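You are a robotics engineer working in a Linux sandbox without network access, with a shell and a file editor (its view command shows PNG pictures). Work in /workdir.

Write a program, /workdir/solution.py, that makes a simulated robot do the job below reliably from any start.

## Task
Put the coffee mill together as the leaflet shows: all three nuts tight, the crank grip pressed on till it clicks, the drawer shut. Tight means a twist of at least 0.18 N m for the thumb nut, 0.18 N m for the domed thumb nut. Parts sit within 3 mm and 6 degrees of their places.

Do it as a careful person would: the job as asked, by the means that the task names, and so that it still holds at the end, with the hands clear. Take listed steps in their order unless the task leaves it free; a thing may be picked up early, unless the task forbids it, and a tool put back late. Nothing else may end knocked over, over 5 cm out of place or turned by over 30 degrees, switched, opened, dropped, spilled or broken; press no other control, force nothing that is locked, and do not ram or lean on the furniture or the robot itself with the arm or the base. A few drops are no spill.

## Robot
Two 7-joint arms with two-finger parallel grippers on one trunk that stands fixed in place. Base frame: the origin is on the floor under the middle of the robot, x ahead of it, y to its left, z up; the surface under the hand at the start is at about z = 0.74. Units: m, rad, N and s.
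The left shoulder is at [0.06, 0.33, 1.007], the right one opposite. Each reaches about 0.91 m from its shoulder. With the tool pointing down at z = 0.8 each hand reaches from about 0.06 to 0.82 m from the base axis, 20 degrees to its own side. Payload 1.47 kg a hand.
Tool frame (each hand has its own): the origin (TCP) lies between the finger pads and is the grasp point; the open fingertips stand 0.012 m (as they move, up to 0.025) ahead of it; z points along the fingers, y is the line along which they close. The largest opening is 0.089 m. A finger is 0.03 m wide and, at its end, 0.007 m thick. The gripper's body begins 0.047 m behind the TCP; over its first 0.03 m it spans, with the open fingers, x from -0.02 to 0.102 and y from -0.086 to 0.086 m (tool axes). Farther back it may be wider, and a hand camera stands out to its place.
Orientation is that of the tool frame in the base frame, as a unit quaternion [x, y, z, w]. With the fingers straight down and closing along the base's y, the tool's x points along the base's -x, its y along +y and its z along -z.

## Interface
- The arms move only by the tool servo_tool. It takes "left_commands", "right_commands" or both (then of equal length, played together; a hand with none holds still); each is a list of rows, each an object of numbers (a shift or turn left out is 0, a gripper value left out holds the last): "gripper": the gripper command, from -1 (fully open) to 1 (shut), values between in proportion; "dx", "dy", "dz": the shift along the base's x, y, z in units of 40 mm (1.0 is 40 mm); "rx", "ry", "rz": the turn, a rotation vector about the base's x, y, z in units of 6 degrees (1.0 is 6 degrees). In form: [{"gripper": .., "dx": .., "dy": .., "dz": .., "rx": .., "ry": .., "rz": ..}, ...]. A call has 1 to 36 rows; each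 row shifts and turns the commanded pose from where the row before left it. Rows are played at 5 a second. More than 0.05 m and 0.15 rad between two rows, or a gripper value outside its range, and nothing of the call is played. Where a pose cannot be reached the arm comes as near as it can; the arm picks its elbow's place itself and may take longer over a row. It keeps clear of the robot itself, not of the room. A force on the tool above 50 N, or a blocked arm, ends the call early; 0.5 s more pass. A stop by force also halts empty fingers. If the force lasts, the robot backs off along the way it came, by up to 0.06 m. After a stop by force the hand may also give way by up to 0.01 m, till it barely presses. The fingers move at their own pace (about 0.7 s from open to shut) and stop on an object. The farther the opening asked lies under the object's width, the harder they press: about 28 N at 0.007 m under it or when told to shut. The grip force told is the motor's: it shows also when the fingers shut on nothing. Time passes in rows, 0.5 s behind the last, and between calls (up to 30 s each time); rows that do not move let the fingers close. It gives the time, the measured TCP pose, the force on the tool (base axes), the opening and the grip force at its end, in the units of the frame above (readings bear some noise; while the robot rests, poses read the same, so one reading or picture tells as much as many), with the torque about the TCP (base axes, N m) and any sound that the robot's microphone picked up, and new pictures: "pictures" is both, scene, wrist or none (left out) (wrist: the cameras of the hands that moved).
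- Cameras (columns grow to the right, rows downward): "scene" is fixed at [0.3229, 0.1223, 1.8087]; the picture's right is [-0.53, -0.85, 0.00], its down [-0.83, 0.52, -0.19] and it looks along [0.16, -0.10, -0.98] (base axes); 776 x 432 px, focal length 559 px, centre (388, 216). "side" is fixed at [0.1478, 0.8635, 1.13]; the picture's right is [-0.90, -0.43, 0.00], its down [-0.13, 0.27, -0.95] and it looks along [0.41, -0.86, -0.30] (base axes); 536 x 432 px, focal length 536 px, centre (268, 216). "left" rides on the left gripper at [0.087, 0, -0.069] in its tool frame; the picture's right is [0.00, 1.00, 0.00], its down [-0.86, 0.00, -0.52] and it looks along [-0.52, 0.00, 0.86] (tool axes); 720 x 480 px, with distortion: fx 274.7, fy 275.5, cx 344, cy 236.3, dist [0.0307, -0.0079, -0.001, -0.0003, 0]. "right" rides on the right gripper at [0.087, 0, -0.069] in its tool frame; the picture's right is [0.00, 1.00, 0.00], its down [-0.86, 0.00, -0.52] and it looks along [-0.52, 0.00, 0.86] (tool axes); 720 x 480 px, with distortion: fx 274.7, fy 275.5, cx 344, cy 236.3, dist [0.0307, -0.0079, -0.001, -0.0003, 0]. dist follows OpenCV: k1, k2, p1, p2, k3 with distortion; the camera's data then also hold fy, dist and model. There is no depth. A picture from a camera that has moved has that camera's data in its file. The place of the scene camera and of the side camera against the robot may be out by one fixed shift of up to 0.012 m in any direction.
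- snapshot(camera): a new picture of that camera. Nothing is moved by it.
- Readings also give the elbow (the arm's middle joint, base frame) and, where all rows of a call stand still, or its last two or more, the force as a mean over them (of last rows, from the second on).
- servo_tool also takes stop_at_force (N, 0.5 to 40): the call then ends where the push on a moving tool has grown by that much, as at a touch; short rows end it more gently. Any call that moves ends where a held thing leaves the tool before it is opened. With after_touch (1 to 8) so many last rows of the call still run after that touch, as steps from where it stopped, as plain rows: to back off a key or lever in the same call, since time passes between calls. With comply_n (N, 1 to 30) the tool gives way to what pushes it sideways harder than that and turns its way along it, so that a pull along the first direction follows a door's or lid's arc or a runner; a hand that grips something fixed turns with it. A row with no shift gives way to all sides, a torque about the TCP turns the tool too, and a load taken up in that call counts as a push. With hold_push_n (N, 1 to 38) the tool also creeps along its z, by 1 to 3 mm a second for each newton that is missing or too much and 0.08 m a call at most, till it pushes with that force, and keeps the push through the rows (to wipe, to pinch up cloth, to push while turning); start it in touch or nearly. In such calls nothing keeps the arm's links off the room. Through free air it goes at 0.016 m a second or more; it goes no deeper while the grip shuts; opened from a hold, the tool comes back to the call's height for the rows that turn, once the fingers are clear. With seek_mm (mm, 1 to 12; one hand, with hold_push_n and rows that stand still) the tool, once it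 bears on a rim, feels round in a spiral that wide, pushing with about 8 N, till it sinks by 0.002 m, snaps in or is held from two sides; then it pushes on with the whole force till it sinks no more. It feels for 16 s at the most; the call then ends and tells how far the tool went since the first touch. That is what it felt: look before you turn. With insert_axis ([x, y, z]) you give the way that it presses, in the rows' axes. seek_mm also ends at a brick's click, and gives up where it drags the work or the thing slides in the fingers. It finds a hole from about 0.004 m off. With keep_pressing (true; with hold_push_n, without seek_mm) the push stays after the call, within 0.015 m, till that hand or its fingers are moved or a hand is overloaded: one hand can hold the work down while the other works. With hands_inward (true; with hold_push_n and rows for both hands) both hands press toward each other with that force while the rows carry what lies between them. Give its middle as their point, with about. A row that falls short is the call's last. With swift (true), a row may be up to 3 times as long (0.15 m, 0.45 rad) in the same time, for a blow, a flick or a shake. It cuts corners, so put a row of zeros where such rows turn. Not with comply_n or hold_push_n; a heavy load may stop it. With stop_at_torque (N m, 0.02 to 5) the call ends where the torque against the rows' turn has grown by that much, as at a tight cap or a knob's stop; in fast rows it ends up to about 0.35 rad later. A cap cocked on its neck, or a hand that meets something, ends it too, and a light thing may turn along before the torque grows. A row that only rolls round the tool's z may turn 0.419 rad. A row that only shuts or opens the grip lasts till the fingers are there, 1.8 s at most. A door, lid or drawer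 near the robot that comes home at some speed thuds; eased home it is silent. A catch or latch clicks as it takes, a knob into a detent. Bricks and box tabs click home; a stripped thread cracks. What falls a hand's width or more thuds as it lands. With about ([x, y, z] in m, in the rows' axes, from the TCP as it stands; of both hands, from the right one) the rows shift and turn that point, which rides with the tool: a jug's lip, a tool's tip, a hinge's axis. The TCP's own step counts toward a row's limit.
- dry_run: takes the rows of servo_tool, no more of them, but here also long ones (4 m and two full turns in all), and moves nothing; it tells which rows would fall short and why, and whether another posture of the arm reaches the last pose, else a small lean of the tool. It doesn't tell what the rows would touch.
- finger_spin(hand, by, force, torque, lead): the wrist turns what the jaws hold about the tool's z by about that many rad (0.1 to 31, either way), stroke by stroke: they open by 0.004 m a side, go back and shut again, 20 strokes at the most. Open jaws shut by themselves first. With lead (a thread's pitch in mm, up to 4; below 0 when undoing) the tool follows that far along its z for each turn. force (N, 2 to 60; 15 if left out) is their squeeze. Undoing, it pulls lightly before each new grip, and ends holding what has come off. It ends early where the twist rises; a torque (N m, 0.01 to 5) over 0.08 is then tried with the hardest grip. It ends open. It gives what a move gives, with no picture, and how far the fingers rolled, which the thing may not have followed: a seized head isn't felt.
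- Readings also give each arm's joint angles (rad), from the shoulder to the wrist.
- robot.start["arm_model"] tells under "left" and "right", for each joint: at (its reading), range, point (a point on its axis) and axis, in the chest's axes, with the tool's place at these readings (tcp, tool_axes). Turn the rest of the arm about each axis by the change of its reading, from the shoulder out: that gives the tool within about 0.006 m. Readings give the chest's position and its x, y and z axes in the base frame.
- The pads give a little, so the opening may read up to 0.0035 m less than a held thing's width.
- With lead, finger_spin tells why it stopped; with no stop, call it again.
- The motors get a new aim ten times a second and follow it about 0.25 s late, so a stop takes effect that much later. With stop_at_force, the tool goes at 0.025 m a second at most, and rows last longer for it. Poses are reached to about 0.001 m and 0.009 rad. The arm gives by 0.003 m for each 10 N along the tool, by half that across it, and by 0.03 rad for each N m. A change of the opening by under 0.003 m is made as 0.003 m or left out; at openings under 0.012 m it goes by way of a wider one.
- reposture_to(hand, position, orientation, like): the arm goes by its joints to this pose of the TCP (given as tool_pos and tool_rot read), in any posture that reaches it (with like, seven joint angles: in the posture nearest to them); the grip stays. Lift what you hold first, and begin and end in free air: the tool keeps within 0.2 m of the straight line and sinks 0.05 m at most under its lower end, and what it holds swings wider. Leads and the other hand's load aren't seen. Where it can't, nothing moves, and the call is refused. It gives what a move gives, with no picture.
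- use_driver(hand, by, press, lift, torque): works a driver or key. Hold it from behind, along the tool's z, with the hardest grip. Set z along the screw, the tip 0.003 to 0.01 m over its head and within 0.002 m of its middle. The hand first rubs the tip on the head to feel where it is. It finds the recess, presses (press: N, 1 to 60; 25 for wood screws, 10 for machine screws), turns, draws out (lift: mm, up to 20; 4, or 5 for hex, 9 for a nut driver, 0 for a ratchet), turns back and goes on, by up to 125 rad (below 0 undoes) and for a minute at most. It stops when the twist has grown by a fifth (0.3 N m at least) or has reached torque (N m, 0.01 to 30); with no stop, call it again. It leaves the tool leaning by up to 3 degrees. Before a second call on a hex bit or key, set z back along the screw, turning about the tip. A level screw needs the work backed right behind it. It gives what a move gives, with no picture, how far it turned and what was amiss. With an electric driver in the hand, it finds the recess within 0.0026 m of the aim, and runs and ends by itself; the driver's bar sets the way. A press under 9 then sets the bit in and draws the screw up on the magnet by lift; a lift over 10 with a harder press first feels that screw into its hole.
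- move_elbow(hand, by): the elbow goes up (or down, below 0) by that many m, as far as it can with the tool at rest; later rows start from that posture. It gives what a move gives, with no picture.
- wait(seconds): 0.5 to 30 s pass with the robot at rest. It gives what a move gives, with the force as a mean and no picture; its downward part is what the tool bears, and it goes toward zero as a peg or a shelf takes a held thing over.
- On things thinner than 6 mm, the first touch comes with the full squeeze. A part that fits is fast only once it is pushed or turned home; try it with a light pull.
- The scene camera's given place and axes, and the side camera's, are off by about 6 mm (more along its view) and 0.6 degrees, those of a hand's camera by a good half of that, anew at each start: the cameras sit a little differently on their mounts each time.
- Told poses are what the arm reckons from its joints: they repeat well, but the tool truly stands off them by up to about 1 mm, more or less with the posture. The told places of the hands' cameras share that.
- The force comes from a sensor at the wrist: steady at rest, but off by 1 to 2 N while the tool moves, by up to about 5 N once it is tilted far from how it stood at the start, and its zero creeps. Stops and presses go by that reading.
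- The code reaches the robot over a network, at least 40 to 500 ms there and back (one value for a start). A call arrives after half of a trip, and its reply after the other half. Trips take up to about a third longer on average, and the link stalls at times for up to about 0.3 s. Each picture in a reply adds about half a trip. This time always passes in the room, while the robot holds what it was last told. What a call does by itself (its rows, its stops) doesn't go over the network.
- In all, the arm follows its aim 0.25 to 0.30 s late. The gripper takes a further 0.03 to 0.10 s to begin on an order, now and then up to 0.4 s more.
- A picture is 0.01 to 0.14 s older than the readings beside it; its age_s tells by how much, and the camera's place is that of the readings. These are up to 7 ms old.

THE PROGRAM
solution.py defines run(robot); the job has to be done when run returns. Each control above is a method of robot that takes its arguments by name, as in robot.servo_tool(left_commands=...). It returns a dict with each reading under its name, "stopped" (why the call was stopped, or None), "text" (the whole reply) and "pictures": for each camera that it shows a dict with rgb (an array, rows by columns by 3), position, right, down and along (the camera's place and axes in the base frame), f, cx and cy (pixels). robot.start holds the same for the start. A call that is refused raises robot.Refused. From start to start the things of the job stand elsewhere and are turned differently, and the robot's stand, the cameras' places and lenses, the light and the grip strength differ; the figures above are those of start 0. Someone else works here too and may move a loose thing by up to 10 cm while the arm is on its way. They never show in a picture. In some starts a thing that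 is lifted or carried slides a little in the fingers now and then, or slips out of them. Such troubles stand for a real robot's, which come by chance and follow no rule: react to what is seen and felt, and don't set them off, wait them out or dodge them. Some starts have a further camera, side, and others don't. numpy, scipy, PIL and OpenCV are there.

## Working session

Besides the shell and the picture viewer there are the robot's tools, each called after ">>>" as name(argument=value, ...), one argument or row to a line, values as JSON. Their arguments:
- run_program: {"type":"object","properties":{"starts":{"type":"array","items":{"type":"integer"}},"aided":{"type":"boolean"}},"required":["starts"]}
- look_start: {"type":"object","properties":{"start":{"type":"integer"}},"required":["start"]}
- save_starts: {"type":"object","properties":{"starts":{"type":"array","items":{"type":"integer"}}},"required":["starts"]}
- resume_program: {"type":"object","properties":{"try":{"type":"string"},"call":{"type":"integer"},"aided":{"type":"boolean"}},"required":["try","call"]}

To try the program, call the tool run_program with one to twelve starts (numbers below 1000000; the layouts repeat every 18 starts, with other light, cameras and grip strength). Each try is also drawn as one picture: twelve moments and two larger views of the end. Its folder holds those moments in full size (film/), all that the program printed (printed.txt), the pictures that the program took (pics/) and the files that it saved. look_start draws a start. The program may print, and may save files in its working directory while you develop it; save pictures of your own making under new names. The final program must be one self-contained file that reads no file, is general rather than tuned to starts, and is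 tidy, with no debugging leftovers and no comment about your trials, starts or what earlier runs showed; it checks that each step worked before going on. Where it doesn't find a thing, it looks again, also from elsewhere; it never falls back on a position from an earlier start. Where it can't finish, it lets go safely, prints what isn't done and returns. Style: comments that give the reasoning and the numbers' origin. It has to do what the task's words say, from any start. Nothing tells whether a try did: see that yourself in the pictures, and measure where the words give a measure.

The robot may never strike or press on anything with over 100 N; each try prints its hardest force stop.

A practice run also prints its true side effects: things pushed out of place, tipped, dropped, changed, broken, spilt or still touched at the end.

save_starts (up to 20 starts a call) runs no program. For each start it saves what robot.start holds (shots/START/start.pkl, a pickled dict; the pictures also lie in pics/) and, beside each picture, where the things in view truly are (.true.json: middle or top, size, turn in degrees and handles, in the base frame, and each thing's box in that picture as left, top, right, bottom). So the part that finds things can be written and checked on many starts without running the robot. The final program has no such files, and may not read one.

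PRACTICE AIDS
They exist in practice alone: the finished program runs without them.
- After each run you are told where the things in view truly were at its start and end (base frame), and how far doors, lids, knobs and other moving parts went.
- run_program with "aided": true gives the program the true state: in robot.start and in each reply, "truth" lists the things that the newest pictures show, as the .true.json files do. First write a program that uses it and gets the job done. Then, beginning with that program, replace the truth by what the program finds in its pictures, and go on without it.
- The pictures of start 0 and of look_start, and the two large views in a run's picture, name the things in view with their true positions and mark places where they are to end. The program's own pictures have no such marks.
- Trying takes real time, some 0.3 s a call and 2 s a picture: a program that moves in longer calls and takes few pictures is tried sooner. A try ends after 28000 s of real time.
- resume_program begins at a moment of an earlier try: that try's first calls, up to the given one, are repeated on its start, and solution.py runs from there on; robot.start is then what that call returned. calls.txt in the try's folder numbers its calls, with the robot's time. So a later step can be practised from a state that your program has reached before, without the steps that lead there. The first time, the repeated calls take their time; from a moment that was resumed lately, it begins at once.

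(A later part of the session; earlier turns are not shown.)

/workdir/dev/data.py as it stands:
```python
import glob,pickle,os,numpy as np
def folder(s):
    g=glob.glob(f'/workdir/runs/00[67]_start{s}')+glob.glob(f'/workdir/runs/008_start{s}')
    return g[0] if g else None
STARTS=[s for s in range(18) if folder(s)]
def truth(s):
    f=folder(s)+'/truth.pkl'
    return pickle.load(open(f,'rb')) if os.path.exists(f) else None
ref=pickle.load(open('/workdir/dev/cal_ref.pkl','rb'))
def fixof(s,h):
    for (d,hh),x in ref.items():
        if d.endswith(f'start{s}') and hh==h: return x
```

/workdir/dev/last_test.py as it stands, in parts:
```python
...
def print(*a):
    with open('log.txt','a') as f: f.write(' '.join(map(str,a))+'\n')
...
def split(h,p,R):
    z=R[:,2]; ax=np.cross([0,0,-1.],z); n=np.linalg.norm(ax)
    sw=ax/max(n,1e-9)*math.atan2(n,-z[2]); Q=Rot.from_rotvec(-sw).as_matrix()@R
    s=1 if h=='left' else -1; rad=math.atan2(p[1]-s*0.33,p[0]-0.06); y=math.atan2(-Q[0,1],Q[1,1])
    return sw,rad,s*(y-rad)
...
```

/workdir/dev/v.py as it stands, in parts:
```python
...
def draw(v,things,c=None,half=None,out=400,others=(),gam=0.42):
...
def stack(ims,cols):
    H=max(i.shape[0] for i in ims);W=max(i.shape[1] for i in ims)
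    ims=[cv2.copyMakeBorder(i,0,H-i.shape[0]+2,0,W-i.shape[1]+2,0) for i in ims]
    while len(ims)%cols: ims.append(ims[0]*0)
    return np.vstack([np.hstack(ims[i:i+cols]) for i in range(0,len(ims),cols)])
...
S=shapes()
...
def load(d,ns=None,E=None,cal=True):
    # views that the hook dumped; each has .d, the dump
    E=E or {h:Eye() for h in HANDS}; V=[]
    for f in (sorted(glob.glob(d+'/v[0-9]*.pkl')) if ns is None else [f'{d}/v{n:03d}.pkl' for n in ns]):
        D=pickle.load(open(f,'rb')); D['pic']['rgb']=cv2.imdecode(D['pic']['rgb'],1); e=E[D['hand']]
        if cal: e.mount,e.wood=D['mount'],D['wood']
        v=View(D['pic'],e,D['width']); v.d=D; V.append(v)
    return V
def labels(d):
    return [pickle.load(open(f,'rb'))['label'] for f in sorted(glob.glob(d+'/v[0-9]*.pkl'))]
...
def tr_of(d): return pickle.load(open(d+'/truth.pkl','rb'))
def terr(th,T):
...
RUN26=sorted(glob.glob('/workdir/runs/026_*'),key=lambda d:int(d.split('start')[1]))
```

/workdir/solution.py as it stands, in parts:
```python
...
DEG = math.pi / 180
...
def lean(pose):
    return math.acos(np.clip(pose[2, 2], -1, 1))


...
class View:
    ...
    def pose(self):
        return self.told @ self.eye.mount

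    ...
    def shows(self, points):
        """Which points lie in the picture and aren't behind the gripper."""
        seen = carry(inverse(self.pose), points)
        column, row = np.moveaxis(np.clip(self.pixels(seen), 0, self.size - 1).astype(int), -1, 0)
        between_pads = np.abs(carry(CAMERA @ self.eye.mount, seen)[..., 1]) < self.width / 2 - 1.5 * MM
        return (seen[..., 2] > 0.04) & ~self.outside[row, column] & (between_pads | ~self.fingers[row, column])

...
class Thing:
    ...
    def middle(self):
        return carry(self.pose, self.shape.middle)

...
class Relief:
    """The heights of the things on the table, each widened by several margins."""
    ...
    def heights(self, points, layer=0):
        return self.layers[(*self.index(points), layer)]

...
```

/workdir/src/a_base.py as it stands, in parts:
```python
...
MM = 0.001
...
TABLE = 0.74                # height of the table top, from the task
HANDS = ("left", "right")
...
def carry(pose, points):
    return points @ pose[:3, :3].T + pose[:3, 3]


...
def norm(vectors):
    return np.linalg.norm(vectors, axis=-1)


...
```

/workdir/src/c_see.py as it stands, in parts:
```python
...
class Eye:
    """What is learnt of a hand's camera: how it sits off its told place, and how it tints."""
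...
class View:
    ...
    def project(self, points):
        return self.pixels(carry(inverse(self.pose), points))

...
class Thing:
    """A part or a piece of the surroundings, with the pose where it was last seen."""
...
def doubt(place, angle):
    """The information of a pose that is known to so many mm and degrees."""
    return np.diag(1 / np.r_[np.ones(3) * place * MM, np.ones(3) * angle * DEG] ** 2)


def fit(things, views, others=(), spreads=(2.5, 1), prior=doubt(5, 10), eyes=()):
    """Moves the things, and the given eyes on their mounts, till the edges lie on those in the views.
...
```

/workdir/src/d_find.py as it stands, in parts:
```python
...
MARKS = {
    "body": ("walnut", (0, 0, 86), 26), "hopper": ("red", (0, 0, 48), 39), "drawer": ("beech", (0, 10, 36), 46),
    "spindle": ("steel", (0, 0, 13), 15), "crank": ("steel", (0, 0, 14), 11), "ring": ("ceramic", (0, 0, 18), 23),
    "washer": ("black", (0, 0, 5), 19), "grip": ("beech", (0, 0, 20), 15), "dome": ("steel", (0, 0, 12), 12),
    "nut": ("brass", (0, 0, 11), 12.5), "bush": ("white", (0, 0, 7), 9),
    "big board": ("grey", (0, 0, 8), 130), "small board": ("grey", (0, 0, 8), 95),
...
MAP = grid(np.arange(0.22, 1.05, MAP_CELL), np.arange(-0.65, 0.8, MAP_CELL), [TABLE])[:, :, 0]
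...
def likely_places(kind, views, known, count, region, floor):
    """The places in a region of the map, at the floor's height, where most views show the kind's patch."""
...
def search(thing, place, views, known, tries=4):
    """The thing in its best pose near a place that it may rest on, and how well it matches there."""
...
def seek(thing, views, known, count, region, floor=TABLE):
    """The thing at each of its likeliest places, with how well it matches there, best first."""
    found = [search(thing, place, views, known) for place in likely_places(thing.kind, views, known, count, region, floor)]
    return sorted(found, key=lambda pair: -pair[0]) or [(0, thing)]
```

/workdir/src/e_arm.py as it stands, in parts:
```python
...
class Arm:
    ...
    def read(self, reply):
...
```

View /workdir/start0/pics/000_scene.png

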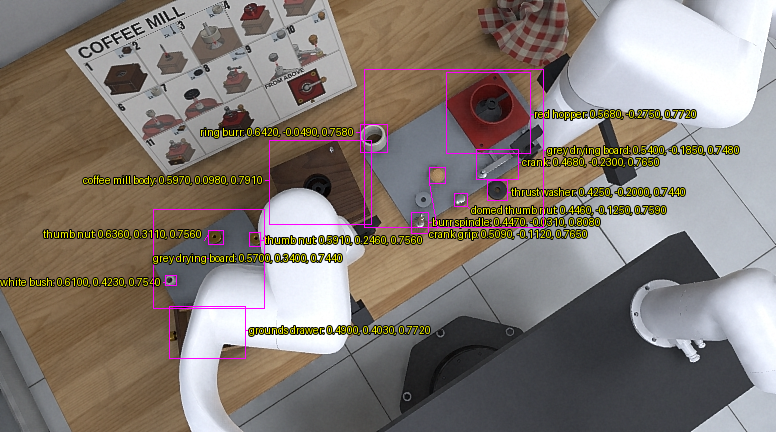

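```bash
cd /workdir; wc -l dev/*.py; cat dev/lib0.py dev/lib1.py | cut -c1-220; ls runs
```

```text
   25 dev/ba.py
   45 dev/ba2.py
   52 dev/ba3.py
   21 dev/cam.py
   25 dev/collect.py
   12 dev/data.py
   43 dev/dims.py
   18 dev/e1.py
    6 dev/e2.py
   28 dev/fing.py
   25 dev/fing2.py
   42 dev/hook.py
  124 dev/last_test.py
   20 dev/lay.py
   53 dev/lib0.py
   65 dev/lib1.py
    8 dev/m0.py
   18 dev/m1.py
   12 dev/mont.py
   26 dev/rect.py
   11 dev/sheet.py
   12 dev/t1.py
    8 dev/t2.py
   13 dev/truth.py
  108 dev/v.py
  820 total
import numpy as np, cv2, pickle, math
from scipy.spatial.transform import Rotation as Rot
DOWN=np.array([[-1.,0,0],[0,1,0],[0,0,-1]])
def Rz(a): return Rot.from_rotvec([0,0,a]).as_matrix()
def Ry(a): return Rot.from_rotvec([0,a,0]).as_matrix()
def Rx(a): return Rot.from_rotvec([a,0,0]).as_matrix()
D=np.radians
CAM=np.array([0.087,0,-0.069])
class Bot:
    def __init__(s,robot):
        s.r=robot; s.last=robot.start; s.n=0
        s.truth=robot.start.get('truth')
    def pose(s,h):
        return np.array(s.last[h+'_tool_pos']),Rot.from_quat(s.last[h+'_tool_rot']).as_matrix()
    def take(s,o):
        for k,v in o.items(): s.last[k]=v
        return o
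    def rows(s,h,p,R,g=None,step=0.04,turn=0.14,nmin=1):
        p0,R0=s.pose(h)
        d=np.array(p)-p0; w=Rot.from_matrix(R@R0.T).as_rotvec()
        n=max(nmin,int(np.ceil(np.linalg.norm(d)/step)),int(np.ceil(np.linalg.norm(w)/turn)))
        row=dict(zip(('dx','dy','dz'),map(float,d/n/0.04))); row.update(zip(('rx','ry','rz'),map(float,w/n/D(6))))
        if g is not None: row['gripper']=g
        return [dict(row) for _ in range(n)]
    def move(s,h,p,R=None,g=None,step=0.04,turn=0.14,nmin=1,**kw):
        if R is None: R=s.pose(h)[1]
        rows=s.rows(h,p,R,g,step,turn,nmin)
        while rows:
            o=s.take(s.r.servo_tool(**{h+'_commands':rows[:36]},**kw)); rows=rows[36:]
            if o['stopped']: print('stopped',o['stopped']); break
        q,Q=s.pose(h)
        print(h,'to',np.round(p,4),'err',np.round((q-p)*1000,1),np.round(np.degrees(Rot.from_matrix(Q@R.T).as_rotvec()),1),'F',o[h+'_wrist_force'],'T',o[h+'_ft_torque'],'w',o[h+'_gripper_width'],'t',o['t'])
        return o
    def snap(s,cam,name=None):
        o=s.r.snapshot(camera=cam); pic=o['pictures'][cam]
        if 'truth' in o: s.truth=o['truth']
        if name:
            cv2.imwrite(name+'.png',pic['rgb'][:,:,::-1]); pickle.dump((pic,o.get('truth'),s.last),open(name+'.pkl','wb')) if False else pickle.dump((pic,o.get('truth'),{k:v for k,v in s.last.items() if k!='pictures'}),o
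        return pic
    def look(s,h,target,R,dist,name,off=0.0):
        along=R@np.array([-0.52,0,0.855]); down=R@np.array([-0.855,0,-0.52])
        c=np.array(target)-along*dist+down*off
        s.move(h,c-R@CAM,R)
        return s.snap(h,name)
def both(b,poses):
    rows={h:b.rows(h,*pr) for h,pr in poses.items()}; n=max(map(len,rows.values()))
    rows={h+'_commands':b.rows(h,*pr,nmin=n) for h,pr in poses.items()}
    return b.take(b.r.servo_tool(**rows))
def campose(c,yaw,tilt):
    R=Rz(D(yaw))@Ry(D(tilt))@DOWN
    return np.array(c)-R@CAM,R
def print(*a):
    with open('log.txt','a') as f: f.write(' '.join(map(str,a))+'\n')
def find(b,name,k=0):
    b.snap('scene')
    T=[t for t in b.truth if t['name']==name]
    if len(T)<=k:
        for h in('right','left'):
            b.snap(h); T=[t for t in b.truth if t['name']==name]
            if len(T)>k: break
    t=T[k]; print('truth',name,t['centre'],t.get('yaw'),t.get('tilt'),t['foot_top_z'])
    return np.array(t['centre']),D(t.get('yaw',0))
def say(o): print('   >',o['text'].replace('\n',' | ')[:0], {k:v for k,v in o.items() if k not in('text','pictures','truth','arm_model') and 'joint' not in k and 'chest' not in k and 'elbow' not in k})
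def tail(o,h):
    print('   >',o['t'],o['stopped'],o[h+'_tool_pos'],'F',o[h+'_wrist_force'],'T',o[h+'_ft_torque'],'w',o[h+'_gripper_width'],o[h+'_gripper_force'],{k:v for k,v in o.items() if k not in('text','pictures','truth','t','sto
def G(w): return float(np.clip(1-w/0.0445,-1,1))
def grip(b,h,w,n=1):
    o=b.take(b.r.servo_tool(**{h+'_commands':[{'gripper':G(w)}]*n})); tail(o,h); return o
def rest(b,h,s=0.5):
    o=b.take(b.r.wait(seconds=s)); tail(o,h); return o
def tool(yaw,tilt=0): return Rz(yaw)@Ry(tilt)@DOWN
def turnto(b,h,p,yaw,tilt=0,g=None):
    # yaw is unwrapped against the present one, by way of the arm's free side
    p0,R0=b.pose(h); y0=math.atan2(-R0[0,1],R0[1,1]); s=1 if h=='left' else -1
    def un(y): return s*((s*y+D(50))%(2*np.pi)-D(50))
    y0,y1=un(y0),un(yaw)
    if abs(y1-y0)>D(150): b.move(h,(p0+p)/2,tool((y0+y1)/2,tilt/2),g=g)
    return b.move(h,p,tool(y1,tilt),g=g)
def rel(b,h,d,**kw): return b.move(h,b.pose(h)[0]+np.array(d),**kw)
def press(b,h,n,rows=5,**kw):
    o=b.take(b.r.servo_tool(**{h+'_commands':[{}]*rows},hold_push_n=n,**kw)); tail(o,h); return o
def pics(b,name,cams=('left','right')):
    for c in cams: b.snap(c,name+'_'+c)
A=np.array
def rows(n,ang,g=None,dz=0):
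    r={'rz':ang/n/D(6),'dz':dz/n/0.04}
    if g is not None: r['gripper']=g
    return [dict(r) for _ in range(n)]
def serv(b,h,r,**kw):
    o=b.take(b.r.servo_tool(**{h+'_commands':r},**kw)); tail(o,h); return o
def yaws(b,*names):
    b.snap('scene'); print([(t['name'],t['centre'],t['yaw'],t['tilt']) for t in b.truth if t['name'] in names])
def split(h,p,R):
    z=R[:,2]; ax=np.cross([0,0,-1.],z); n=np.linalg.norm(ax)
    sw=ax/max(n,1e-9)*math.atan2(n,-z[2]); Q=Rot.from_rotvec(-sw).as_matrix()@R
    s=1 if h=='left' else -1; rad=math.atan2(p[1]-s*0.33,p[0]-0.06); y=math.atan2(-Q[0,1],Q[1,1])
    return sw,rad,s*(y-rad)
UN={}
def go(b,h,p,R=None,g=None,step=0.04,**kw):
    p0,R0=b.pose(h); R=R0 if R is None else R; s=1 if h=='left' else -1; p=A(p)
    sw0,r0,y0=split(h,p0,R0); sw1,r1,y1=split(h,p,R)
    j7=b.last[h+'_joint angles'][6]
    y0=(y0-j7)%(2*np.pi)+j7; y1=y0+(y1-y0+np.pi)%(2*np.pi)-np.pi
    if abs(y1-y0)>D(30): y1%=2*np.pi
    y0=r0+s*y0; y1=r1+s*y1
    n=int(max(np.linalg.norm(p-p0)/step,(abs(y1-y0)+np.linalg.norm(sw1-sw0))/0.145))+1
    Rs=[Rot.from_rotvec(sw0+(sw1-sw0)*k/n).as_matrix()@tool(y0+(y1-y0)*k/n) for k in range(n+1)]
    rr=[]
    for k in range(n):
        r=dict(zip(('dx','dy','dz'),map(float,(p-p0)/n/0.04))); r.update(zip(('rx','ry','rz'),map(float,Rot.from_matrix(Rs[k+1]@Rs[k].T).as_rotvec()/D(6))))
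        if g is not None: r['gripper']=g
        rr.append(r)
    while rr:
        o=b.take(b.r.servo_tool(**{h+'_commands':rr[:36]},**kw)); rr=rr[36:]
        if o['stopped']: print('stopped',o['stopped']); break
    q,Q=b.pose(h)
    print(h,'to',np.round(p,4),'err',np.round((q-p)*1000,1),np.round(np.degrees(Rot.from_matrix(Q@R.T).as_rotvec()),1),'F',o[h+'_wrist_force'],[(k,v) for k,v in o.items() if 'reach' in k or 'short' in k])
    return o
002_start6
003_start8
004_start8
005_start3
006_start0
006_start1
006_start2
006_start4
007_start10
007_start11
007_start12
007_start13
007_start16
007_start17
007_start3
007_start5
007_start6
007_start7
007_start8
007_start9
008_start14
009_start3
010_start3
011_start3
012_start3
013_start3
014_start3
015_start3
016_start3
017_start3
018_start3
019_start3
020_start3
021_start3
022_start3
023_start3
024_start3
025_start4
026_start0
026_start1
026_start12
026_start14
026_start15
026_start2
026_start4
026_start5
026_start6
026_start7
026_start8
026_start9
```

```bash
cd /workdir; cat dev/par.sh; cat > /tmp/s5.py <<'E'
exec(open('/workdir/dev/v.py').read())
np.set_printoptions(precision=1,suppress=True,linewidth=170)
for d in RUN26[int(sys.argv[1])::2]:
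    E={h:Eye() for h in HANDS}; V=load(d,range(12),E,False); T=tr_of(d); t0=time.time(); out=[]; s=int(d.split('start')[1])
    big,El,Er,bare,top=pickle.load(open(d+'/big.pkl','rb'))
    E['left'].__dict__.update(El); E['right'].__dict__.update(Er)
    known=[Thing(k,S[k],p) for k,p in big]
    for e in E.values(): e.mount=np.eye(4)
    fit(known[:1],V,known[1:],(6,3,1.5,1),doubt((8,8,0.1),(0.05,0.05,5)),list(E.values()))
    for k,n in (("drawer",4),("ring",4),("washer",5),("nut",5),("nut",5),("bush",8),("crank",10),("spindle",10),("grip",12),("dome",10)):
        t1=time.time()
        R=seek(Thing(k,S[k],np.eye(4)),V,known,n,top); known.append(R[0][1]); e=terr(R[0][1],T)[1] or (0,0)
        nxt=max([m for m,t in R if (terr(t,T)[1] or (99,))[0]>15]+[0]); tru=max([m for m,t in R if (terr(t,T)[1] or (99,))[0]<=15]+[0])
        out.append(f"{k[:3]} {tru:.2f}/{nxt:.2f} {e[0]:.0f} {e[1]:.0f}"+(' !!' if e[0]>6 else ''))
    pickle.dump(([(t.kind,t.pose) for t in known],E[HANDS[0]].__dict__,E[HANDS[1]].__dict__,bare,top),open(d+'/all.pkl','wb'))
    print(d[-2:],' | '.join(out),round(time.time()-t0),flush=True)
E
time sh dev/par.sh /tmp/s5.py
```

```text
export OMP_NUM_THREADS=1 OPENBLAS_NUM_THREADS=1
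f=$1; shift; python $f 0 "$@" > /tmp/o0.txt 2>&1 & python $f 1 "$@" > /tmp/o1.txt 2>&1; wait; cat /tmp/o0.txt /tmp/o1.txt
Still running in the background as job /tmp/bash_jobs.1000/1016da2eabd6 (pid 5361).
```

```bash
cat /tmp/bash_jobs.1000/1016da2eabd6/rc 2>/dev/null; cat /tmp/o0.txt /tmp/o1.txt; ps aux | grep s5.py | head -3
```

```text
0
t0 dra 0.52/0.11 2 0 | rin 0.75/0.14 2 -0 | was 0.55/0.15 2 4 | nut 0.56/0.20 2 10 | nut 0.55/0.20 2 12 | bus 0.63/0.38 2 10 | cra 0.41/0.24 2 0 | spi 0.38/0.25 2 0 | gri 0.56/0.15 2 0 | dom 0.48/0.29 1 1 100
t2 dra 0.49/0.10 3 0 | rin 0.74/0.15 3 0 | was 0.65/0.14 1 2 | nut 0.58/0.20 2 20 | nut 0.55/0.20 3 15 | bus 0.65/0.30 2 2 | cra 0.59/0.21 1 0 | spi 0.29/0.20 2 0 | gri 0.53/0.15 1 0 | dom 0.32/0.23 2 7 97
t5 dra 0.46/0.19 3 -0 | rin 0.65/0.23 1 1 | was 0.68/0.15 2 5 | nut 0.43/0.19 2 180 | nut 0.35/0.19 1 0 | bus 0.59/0.33 1 -1 | cra 0.59/0.24 2 -0 | spi 0.41/0.17 1 0 | gri 0.50/0.16 1 0 | dom 0.45/0.26 3 16 106
t7 dra 0.46/0.13 3 -0 | rin 0.72/0.16 1 -1 | was 0.41/0.13 1 3 | nut 0.59/0.20 2 10 | nut 0.56/0.20 1 11 | bus 0.71/0.26 1 6 | cra 0.00/0.23 438 94 !! | spi 0.39/0.14 1 0 | gri 0.55/0.17 1 0 | dom 0.38/0.18 1 163 95
t9 dra 0.47/0.11 2 0 | rin 0.71/0.21 1 1 | was 0.68/0.15 1 7 | nut 0.53/0.20 1 6 | nut 0.34/0.20 2 4 | bus 0.25/0.35 402 -64 !! | cra 0.42/0.22 2 0 | spi 0.43/0.20 1 1 | gri 0.54/0.16 1 1 | dom 0.00/0.19 376 -43 !! 106
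14 dra 0.55/0.17 3 1 | rin 0.81/0.17 1 1 | was 0.62/0.16 1 3 | nut 0.53/0.21 1 172 | nut 0.22/0.21 5 90 | bus 0.69/0.42 1 10 | cra 0.54/0.22 1 -0 | spi 0.45/0.15 1 0 | gri 0.58/0.17 1 0 | dom 0.50/0.22 1 -2 112
t1 dra 0.46/0.23 3 0 | rin 0.76/0.30 2 0 | was 0.69/0.12 2 2 | nut 0.60/0.21 1 0 | nut 0.50/0.21 5 9 | bus 0.55/0.39 2 -14 | cra 0.59/0.25 4 1 | spi 0.42/0.23 0 0 | gri 0.46/0.17 1 0 | dom 0.43/0.20 1 0 100
t4 dra 0.43/0.11 2 0 | rin 0.68/0.19 1 0 | was 0.55/0.14 2 -1 | nut 0.53/0.17 2 5 | nut 0.52/0.17 1 8 | bus 0.67/0.33 1 0 | cra 0.59/0.15 1 1 | spi 0.39/0.14 1 0 | gri 0.50/0.18 1 0 | dom 0.42/0.19 2 7 102
t6 dra 0.43/0.12 2 -0 | rin 0.68/0.26 2 1 | was 0.69/0.17 3 3 | nut 0.59/0.22 1 166 | nut 0.54/0.22 1 4 | bus 0.33/0.43 520 -71 !! | cra 0.41/0.28 1 178 | spi 0.29/0.15 4 -1 | gri 0.46/0.16 2 1 | dom 0.39/0.21 2 3 105
t8 dra 0.54/0.14 1 -1 | rin 0.76/0.20 1 1 | was 0.68/0.21 2 6 | nut 0.50/0.08 2 5 | nut 0.40/0.08 2 180 | bus 0.48/0.29 1 0 | cra 0.49/0.25 2 -0 | spi 0.40/0.19 1 0 | gri 0.22/0.14 2 0 | dom 0.41/0.23 1 0 90
12 dra 0.46/0.12 2 -1 | rin 0.78/0.25 1 0 | was 0.64/0.09 1 16 | nut 0.58/0.14 1 0 | nut 0.42/0.14 0 0 | bus 0.62/0.36 0 0 | cra 0.60/0.24 1 -0 | spi 0.32/0.16 3 -1 | gri 0.30/0.18 2 2 | dom 0.32/0.21 2 11 104
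15 dra 0.48/0.13 0 -0 | rin 0.68/0.19 2 0 | was 0.69/0.16 2 1 | nut 0.51/0.16 1 1 | nut 0.44/0.16 3 55 | bus 0.47/0.25 2 6 | cra 0.50/0.25 1 0 | spi 0.47/0.18 2 0 | gri 0.50/0.18 2 0 | dom 0.39/0.19 2 0 103
agent     5903  0.0  0.0   4320  2660 ?        S    07:32   0:00 grep s5.py
```

```bash
cd /workdir; cat > /tmp/s6.py <<'E'
exec(open('/workdir/dev/v.py').read())
np.set_printoptions(precision=1,suppress=True,linewidth=170)
for d in RUN26[int(sys.argv[1])::2]:
    E={h:Eye() for h in HANDS}; T=tr_of(d); t0=time.time(); out=[]; L=labels(d)
    al,El,Er,bare,top=pickle.load(open(d+'/all.pkl','rb'))
    E['left'].__dict__.update(El); E['right'].__dict__.update(Er)
    known=[Thing(k,S[k],p) for k,p in al]
    known=[t for t in known if 'board' in t.kind or t.kind=='leaflet' or terr(t,T)[1][0]<15]
    for n in range(12,len(L),3):
        k,c=L[n]
        if k in('body',): continue
        V=load(d,range(n,n+3),E,False); c=np.array(c); t1=time.time()
        me=[t for t in known if t.kind==k and norm(t.middle-c)<0.02]
        oth=[t for t in known if t not in me]
        if me: p=carry(me[0].pose,np.array(MARKS[k][1])*MM)
        else:
            r=norm(MAP[...,:2]-c[:2])<0.06; p=likely_places(k,V,oth,1,r,TABLE)[0]
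        m,th=search(Thing(k,S[k],np.eye(4)),np.r_[p[:2],TABLE],V,oth,16)
        t,e=terr(th,T)
        out.append(f"{k[:3]}{t['tilt']:.0f} {m:.2f} {e[0]:.1f} {e[1]:.0f}"+(' !!' if e[0]>3 or abs(e[1])>8 else ''))
    print(d[-2:],' | '.join(out),round(time.time()-t0),flush=True)
E
time timeout 570 sh dev/par.sh /tmp/s6.py
```

```text
t0 cra8 0.12 81.1 -163 !! | dom0 0.44 1.6 0 | gri0 0.52 1.7 0 | rin17 0.64 1.7 -1 | spi0 0.44 1.4 0 | dra0 0.40 2.0 0 15
t2 dom173 0.38 0.8 -1 | gri0 0.45 1.1 0 | cra32 0.54 1.0 -1 | spi0 0.34 2.1 0 | dra0 0.47 3.4 0 !! 12
t5 cra0 0.51 0.6 -0 | dom9 0.38 0.6 1 | gri0 0.45 1.2 0 | rin11 0.62 1.0 -0 | spi0 0.44 0.7 0 | bus35 0.50 0.7 -0 | nut90 0.17 4.5 7 !! | dra0 0.37 2.9 -1 16
t7 dom9 0.43 0.6 0 | gri0 0.47 0.6 0 | cra12 0.13 70.9 -85 !! | spi0 0.50 0.5 0 | rin13 0.69 0.9 -1 | dra0 0.41 2.2 -0 20
t9 gri0 0.40 2.0 0 | dom173 0.41 2.5 0 | cra0 0.41 1.6 -0 | rin15 0.67 2.1 -1 | spi0 0.44 1.3 0 | bus90 0.42 1.3 -0 | nut51 0.41 1.8 1 | dra0 0.40 1.8 0 19
14 gri0 0.54 0.9 0 | cra11 0.42 0.8 -1 | dom9 0.47 1.4 3 | spi0 0.45 0.3 0 | nut90 0.40 1.7 0 | dra0 0.43 3.8 1 !! 15
t1 cra21 0.53 2.4 -0 | gri0 0.40 1.0 0 | dom0 0.42 1.2 0 | spi0 0.41 0.9 0 | bus34 0.59 0.8 2 | dra0 0.44 2.0 0 14
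t4 cra5 0.54 1.1 0 | gri0 0.49 0.8 0 | was16 0.60 1.2 0 | dom0 0.42 0.8 0 | spi0 0.44 0.6 0 | dra0 0.41 1.5 0 15
t6 dom0 0.42 1.1 0 | gri0 0.29 1.5 0 | cra8 0.29 4.4 180 !! | rin11 0.67 1.3 0 | spi101 0.24 3.1 -3 !! | bus90 0.42 1.4 -0 | dra0 0.43 1.5 -0 18
t8 cra0 0.47 2.5 1 | gri0 0.38 0.9 0 | dom0 0.48 1.1 0 | rin19 0.64 1.2 1 | spi101 0.35 2.2 -1 | dra0 0.43 1.9 -0 18
12 dom0 0.39 1.1 0 | cra0 0.59 1.6 -0 | gri0 0.36 1.5 0 | spi101 0.30 2.9 -2 | nut90 0.42 0.7 0 | dra0 0.43 1.7 -0 14
15 cra0 0.47 1.6 0 | gri0 0.41 1.2 0 | dom0 0.33 1.0 0 | spi0 0.35 1.1 0 | nut11 0.49 1.0 1 | dra0 0.40 2.5 -0 15
real	1m38.028s
user	3m9.902s
sys	0m1.054s
```

```bash
cd /workdir; cat > /tmp/s7.py <<'E'
exec(open('/workdir/dev/v.py').read())
ims=[]
for s,k in (('t0','crank'),('t6','crank'),('t7','crank'),('t5','nut')):
    d=[d for d in RUN26 if d.endswith(s)][0]; L=labels(d); E={h:Eye() for h in HANDS}
    al,El,Er,bare,top=pickle.load(open(d+'/all.pkl','rb')); E['left'].__dict__.update(El); E['right'].__dict__.update(Er)
    n=[i for i in range(12,len(L),3) if L[i][0]==k][0]
    for v in load(d,range(n,n+3),E,False):
        c=v.project(np.array(L[n][1])); h=90 if k=='crank' else 45
        M=np.array([[1,0,h-c[0]],[0,1,h-c[1]]])*(150/h)
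        ims.append(cv2.warpAffine((v.light.clip(0,1)**0.42*255).astype(np.uint8)[:,:,::-1].copy(),M,(300,300),flags=cv2.INTER_CUBIC))
cv2.imwrite('/workdir/view/a.png',stack(ims,6))
E
python /tmp/s7.py
```

```text
(no output)
```

View /workdir/view/a.png

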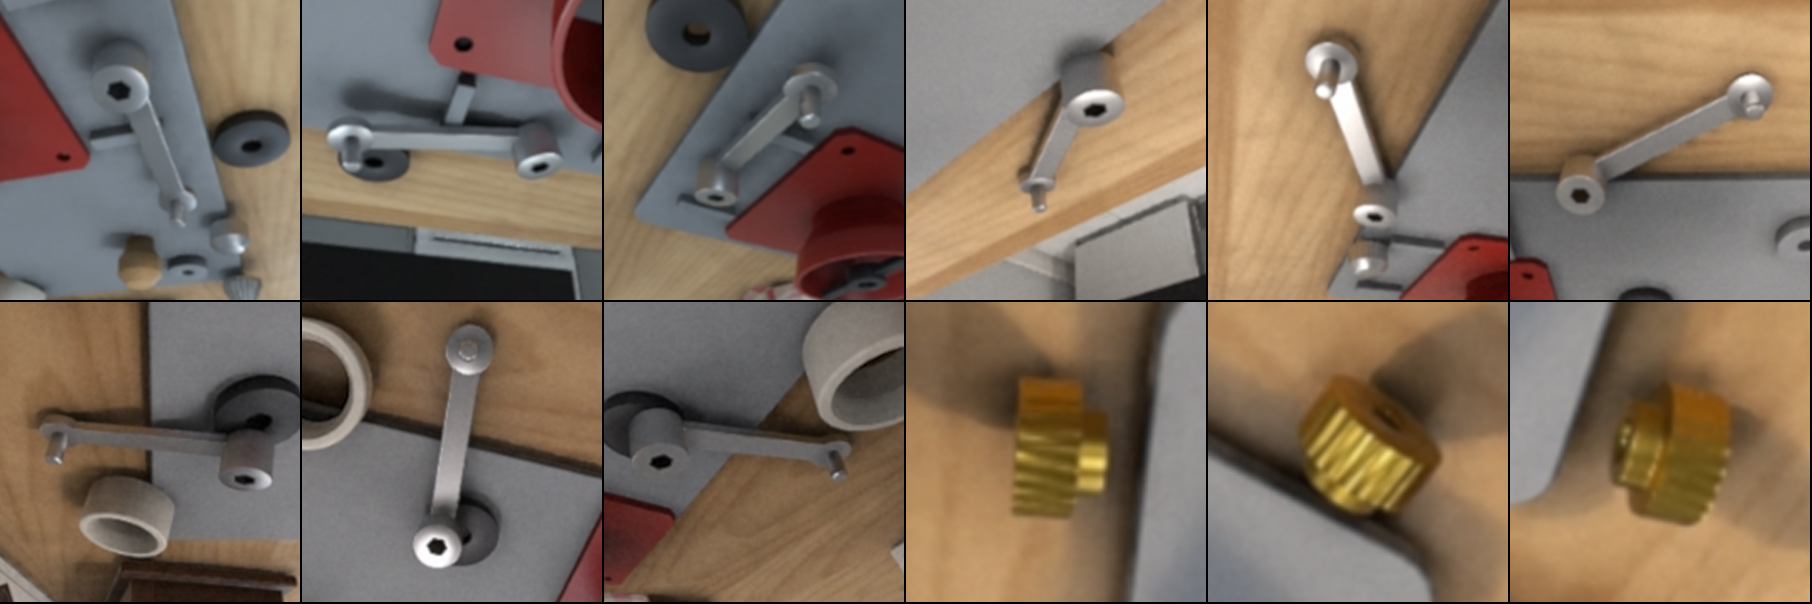

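```bash
cd /workdir; cat > /tmp/s7.py <<'E'
exec(open('/workdir/dev/v.py').read())
ims=[]
for s in ('t6','t9'):
    d=[d for d in RUN26 if d.endswith(s)][0]; E={h:Eye() for h in HANDS}
    al,El,Er,bare,top=pickle.load(open(d+'/all.pkl','rb')); E['left'].__dict__.update(El); E['right'].__dict__.update(Er)
    K=[Thing(k,S[k],p) for k,p in al]; b=[t for t in K if t.kind=='bush'][0]; print(b.middle, lean(b.pose)/DEG,[(t.kind,round(norm(t.middle-b.middle),3)) for t in K if norm(t.middle-b.middle)<0.1])
    V=sorted([v for v in load(d,range(12),E,False) if v.shows(b.middle[None])[0]],key=lambda v:norm(v.pose[:3,3]-b.middle))[:3]
    ims+=[draw(v,[b],half=35,out=200) for v in V]
M=[]
for d in RUN26:
    al,El,Er,bare,top=pickle.load(open(d+'/all.pkl','rb')); K=[Thing(k,S[k],p) for k,p in al]
    h=Relief(K).heights(MAP,0); im=np.zeros((*bare.shape,3),np.uint8); im[top]=(0,0,255); im[bare]=(60,110,160); im[h>TABLE+0.002]=(128,128,128); im[h>TABLE+0.012]=(255,255,255)
    M.append(cv2.resize(im[::-1,::-1],None,fx=0.62,fy=0.62,interpolation=cv2.INTER_AREA))
a,b=stack(ims,6),stack(M,4)
cv2.imwrite('/workdir/view/a.png',stack([a[:, :b.shape[1]]],1) if 0 else np.vstack([cv2.resize(a,(b.shape[1],a.shape[0]*b.shape[1]//a.shape[1])),b]))
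E
python /tmp/s7.py; ls runs/012_start3 | head -20; for r in 011 012 013 018 019 020 021 024; do echo "== $r"; f=runs/${r}_start3/solution.py; [ -f $f ] && sed -n '/^def run/,$p' $f | cut -c1-200; done | head -120
```

```text
[ 0.53549425 -0.08097258  0.76550538] 18.78119036439412 [('bush', np.float64(0.0)), ('crank', np.float64(0.043)), ('dome', np.float64(0.064))]
[ 0.37013805 -0.05271246  0.75742194] 26.497005479053293 [('bush', np.float64(0.0))]
a0.pkl
a0.png
a1.pkl
a1.png
a2.pkl
a2.png
a3.pkl
a3.png
a4.pkl
a4.png
a5.pkl
a5.png
a6.pkl
a6.png
a7.pkl
a7.png
a8.pkl
a8.png
calls.txt
film
== 011
def run(robot):
    b=Bot(robot); h='right'
    c=A([0.532,0.12,0])
    grip(b,h,0.06); rel(b,h,[0,0,0.1]); find(b,'ring burr'); b.snap(h,'a0')
    s,a=find(b,'red hopper')
    # closing line across the bridge
    yaw=a
    turnto(b,h,A([s[0],s[1],0.95]),yaw,g=G(0.036)); b.snap(h,'a1')
    b.move(h,A([s[0],s[1],0.84])); b.snap(h,'a2')
    b.move(h,A([s[0],s[1],0.81]),stop_at_force=4); grip(b,h,0); b.snap(h,'a3')
    b.move(h,A([s[0],s[1],1.02])); rest(b,h); b.snap(h,'a4')
    turnto(b,h,A([c[0],c[1],1.02]),D(-180)); b.snap(h,'a5'); find(b,'red hopper'); find(b,'burr spindle')
    b.move(h,A([c[0],c[1],0.96])); b.snap(h,'a6')
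    b.move(h,A([c[0],c[1],0.91]),stop_at_force=4); rest(b,h); b.snap(h,'a7'); find(b,'red hopper')
    b.move(h,A([c[0],c[1],0.88]),stop_at_force=4); rest(b,h); b.snap(h,'a8'); find(b,'red hopper')
== 012
def run(robot):
    b=Bot(robot); h='right'
    c=A([0.532,0.1195,0])
    grip(b,h,0.036); rel(b,h,[0,0,0.1]); find(b,'red hopper'); b.snap(h,'a0')
    turnto(b,h,A([0.45,-0.2,1.02]),D(-45))
    h='left'
    s,a=find(b,'thumb nut',0)
    # stud toward (+,+); camera away from the centre: tool x along (+,+) -> yaw = 45+180
    st=c+A([0.0523,0.0523,0]); yaw=D(225+40)
    turnto(b,h,A([s[0],s[1],0.90]),yaw,g=G(0.04)); b.snap(h,'a1')
    b.move(h,A([s[0],s[1],0.79]));
    b.move(h,A([s[0],s[1],0.776]),stop_at_force=4); grip(b,h,0); b.snap(h,'a2')
    b.move(h,A([s[0],s[1],0.97])); rest(b,h); b.snap(h,'a3')
    b.move(h,A([st[0],st[1],0.97])); b.move(h,A([st[0],st[1],0.885])); b.snap(h,'a4')
    b.move(h,A([st[0],st[1],0.855]),stop_at_force=4); rest(b,h); b.snap(h,'a5'); find(b,'thumb nut',0)
    o=b.take(robot.finger_spin(hand=h,by=1.5,force=15,torque=0.25,lead=1.0)); tail(o,h); print(o[h+'_tool_rot']); b.snap(h,'a6'); find(b,'thumb nut',0)
    o=b.take(robot.finger_spin(hand=h,by=10,force=15,torque=0.25,lead=1.0)); tail(o,h); print(o[h+'_tool_rot']); b.snap(h,'a7'); find(b,'thumb nut',0)
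    o=b.take(robot.finger_spin(hand=h,by=31,force=15,torque=0.25,lead=1.0)); tail(o,h); print(o[h+'_tool_rot']); b.snap(h,'a8'); find(b,'thumb nut',0)
    print(o['text'])
== 013
def run(robot):
    b=Bot(robot); h='left'
    def rows(n,ang,g=None,dz=0):
        r={'rz':ang/n/D(6),'dz':dz/n/0.04}
        if g is not None: r['gripper']=g
        return [dict(r) for _ in range(n)]
    # present yaw is radial+40
    grip(b,h,0.034); find(b,'thumb nut',0)
    p,R=b.pose(h); b.move(h,p+A([0,0,-0.004]),Rz(D(10))@R)
    S=D(100)
    for k in range(40):
        o=b.take(robot.servo_tool(left_commands=[{'gripper':G(0.018)}]+rows(5,-S,dz=-0.00028),stop_at_torque=0.12)); tail(o,h)
        if o['stopped']: break
        o=b.take(robot.servo_tool(left_commands=[{'gripper':G(0.034)}]+rows(5,S)))
        if k%4==0: find(b,'thumb nut',0)
    print(o['text'][:200],o[h+'_tool_rot']); find(b,'thumb nut',0)
    for k in range(8):
        o=b.take(robot.servo_tool(left_commands=rows(3,-D(5),1),stop_at_torque=0.3)); tail(o,h); print(o[h+'_tool_rot']); find(b,'thumb nut',0)
        if abs(o[h+'_ft_torque'][2])>0.3: break
    b.snap(h,'a0')
== 018
def run(robot):
    b=Bot(robot); h='right'
    rel(b,h,[0,0,0.08]); c,_=find(b,'burr spindle'); s,a=find(b,'crank'); u=A([np.cos(a),np.sin(a),0])
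    pin=A([c[0],c[1],0.897])+0.085*u
    b.move(h,pin+u*0.1+A([0,0,0.12]))
    R=tool(a,D(75))
    go(b,h,pin+u*0.1+A([0,0,0.1]),R,g=G(0.026))
    go(b,h,pin-R[:,2]*0.08); b.snap(h,'h0')
    go(b,h,pin-R[:,2]*0.015,R,stop_at_force=4); b.snap(h,'h1')
    h='left'; S=D(120); d,_=find(b,'domed thumb nut')
    yaw=a+S/2+D(160)-D(0)
    yaw=a+np.pi+S/2+np.pi
    go(b,h,A([c[0]-u[0]*0.1,c[1]-u[1]*0.1,1.02]),tool(yaw),g=G(0.034)); go(b,h,A([c[0],c[1],1.0])); b.snap(h,'h2')
    go(b,h,A([c[0],c[1],0.947]),stop_at_force=4); b.snap(h,'h3'); b.snap('right','h4')
    for k in range(20):
        o=b.take(robot.servo_tool(left_commands=[{'gripper':G(0.018)}]+rows(5,-S,dz=-0.0002),stop_at_torque=0.12))
        if k%4==0 or o['stopped']: tail(o,h); print(o['right_wrist_force']); yaws(b,'crank','domed thumb nut','burr spindle')
        if o['stopped']: break
        b.take(robot.servo_tool(left_commands=[{'gripper':G(0.034)}]+rows(5,S)))
    if o['stopped']:
        grip(b,h,0.034); serv(b,h,rows(3,D(40))); grip(b,h,0)
        for k in range(8):
            o=serv(b,h,rows(1,-D(3))); print(o['right_wrist_force'])
    yaws(b,'crank','domed thumb nut','burr spindle','coffee mill body')
    grip(b,h,0.036); b.snap('right','h5'); b.snap('side','h6')
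== 019
def run(robot):
    b=Bot(robot); h='left'
    rel(b,h,[0,0,0.08]); go(b,h,[0.42,0.35,1.02],tool(D(90))); o=b.take(robot.move_elbow(hand=h,by=0.3)); print(o['left_joint angles'],o['left_elbow'])
    h='right'; c,_=find(b,'burr spindle')
    p,R=b.pose(h); c[2]=p[2]; T=Rz(-D(10)); go(b,h,c+T@(p-c),T@R,step=0.005); yaws(b,'crank','domed thumb nut','burr spindle')
    p,R=b.pose(h); go(b,h,p-R[:,2]*0.08); go(b,h,p-R[:,2]*0.08+A([0,0,0.1]))
    s,_=find(b,'crank grip')
    go(b,h,[s[0],s[1],0.95],tool(D(-60)),g=G(0.046)); go(b,h,[s[0],s[1],0.80]); go(b,h,[s[0],s[1],0.785],stop_at_force=4); grip(b,h,0); b.snap(h,'g0')
    go(b,h,[s[0],s[1],1.0]); c,_=find(b,'burr spindle'); s,a=find(b,'crank'); u=A([np.cos(a),np.sin(a),0]); pin=c+0.085*u
    go(b,h,[pin[0],pin[1],1.0]); go(b,h,[pin[0],pin[1],0.958]); b.snap(h,'g1')
    go(b,h,[pin[0],pin[1],0.925],stop_at_force=4); yaws(b,'crank','crank grip'); b.snap(h,'g2')
    for f in(6,10,15,20,25):
        o=press(b,h,f,rows=10); yaws(b,'crank','crank grip','coffee mill body')
    grip(b,h,0.046); rel(b,h,[0,0,0.1]); yaws(b,'crank','crank grip')
    # side views: camera level with the part
    for k,(yaw,z,d) in enumerate(((-175,0.91,0.2),(-140,0.91,0.17),(-175,0.85,0.2))):
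        v=Rz(D(yaw))@A([1.,0,0]); R=tool(D(yaw),D(110)); cam=A([c[0],c[1],z+0.02])+v*d
        go(b,h,A([0.38,0.0,0.95]),tool(D(yaw),D(80))) if k==0 else 0
        R=tool(D(yaw),D(95)); go(b,h,cam-R@CAM+A([0,0,0.04]),R); b.snap(h,f's{k}')
== 020
def run(robot):
    b=Bot(robot); h='right'
    rel(b,h,[-0.02,-0.1,0.15]); go(b,h,[0.42,-0.25,1.0],tool(D(-60)))
    h='left'
    o=b.take(robot.reposture_to(hand=h,position=[0.42,0.35,1.02],orientation=[float(x) for x in Rot.from_matrix(tool(D(90))).as_quat()],like=[0.1,-0.39,-0.1,2.3,0,1.2,-1.57])); print(o['left_joint ang
    c,a=find(b,'coffee mill body'); s,da=find(b,'grounds drawer')
    R=tool(D(90),D(75)); go(b,h,[c[0],c[1]+0.2,0.92],R,g=-1); b.snap(h,'s0')
    go(b,h,[c[0],c[1]+0.17,0.82],R); b.snap(h,'s1')
    go(b,h,[c[0],c[1]+0.13,0.80],tool(D(90),D(80))); b.snap(h,'s2')
    go(b,h,[c[0]-0.06,c[1]+0.17,0.92],tool(D(90),D(40)))
    u=A([np.sin(da),-np.cos(da),0]); R=tool(da-D(90),D(55))
    go(b,h,s+u*0.14+A([0,0,0.12]),R); go(b,h,s+u*0.14+A([0,0,0.03]),R); b.snap(h,'s3')
    go(b,h,s+u*0.14+A([0,0,0.12]),R); v=Rz(D(-90))@u; R=tool(da-D(180),D(55))
    go(b,h,s+v*0.14+A([0,0,0.12]),R); go(b,h,s+v*0.12+A([0,0,0.03]),R); b.snap(h,'s4')
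    go(b,h,s+v*0.14+A([0,0,0.15]),R); go(b,h,s+A([0,0,0.15]),tool(da-D(180),D(20))); b.snap(h,'s5')
== 021
```

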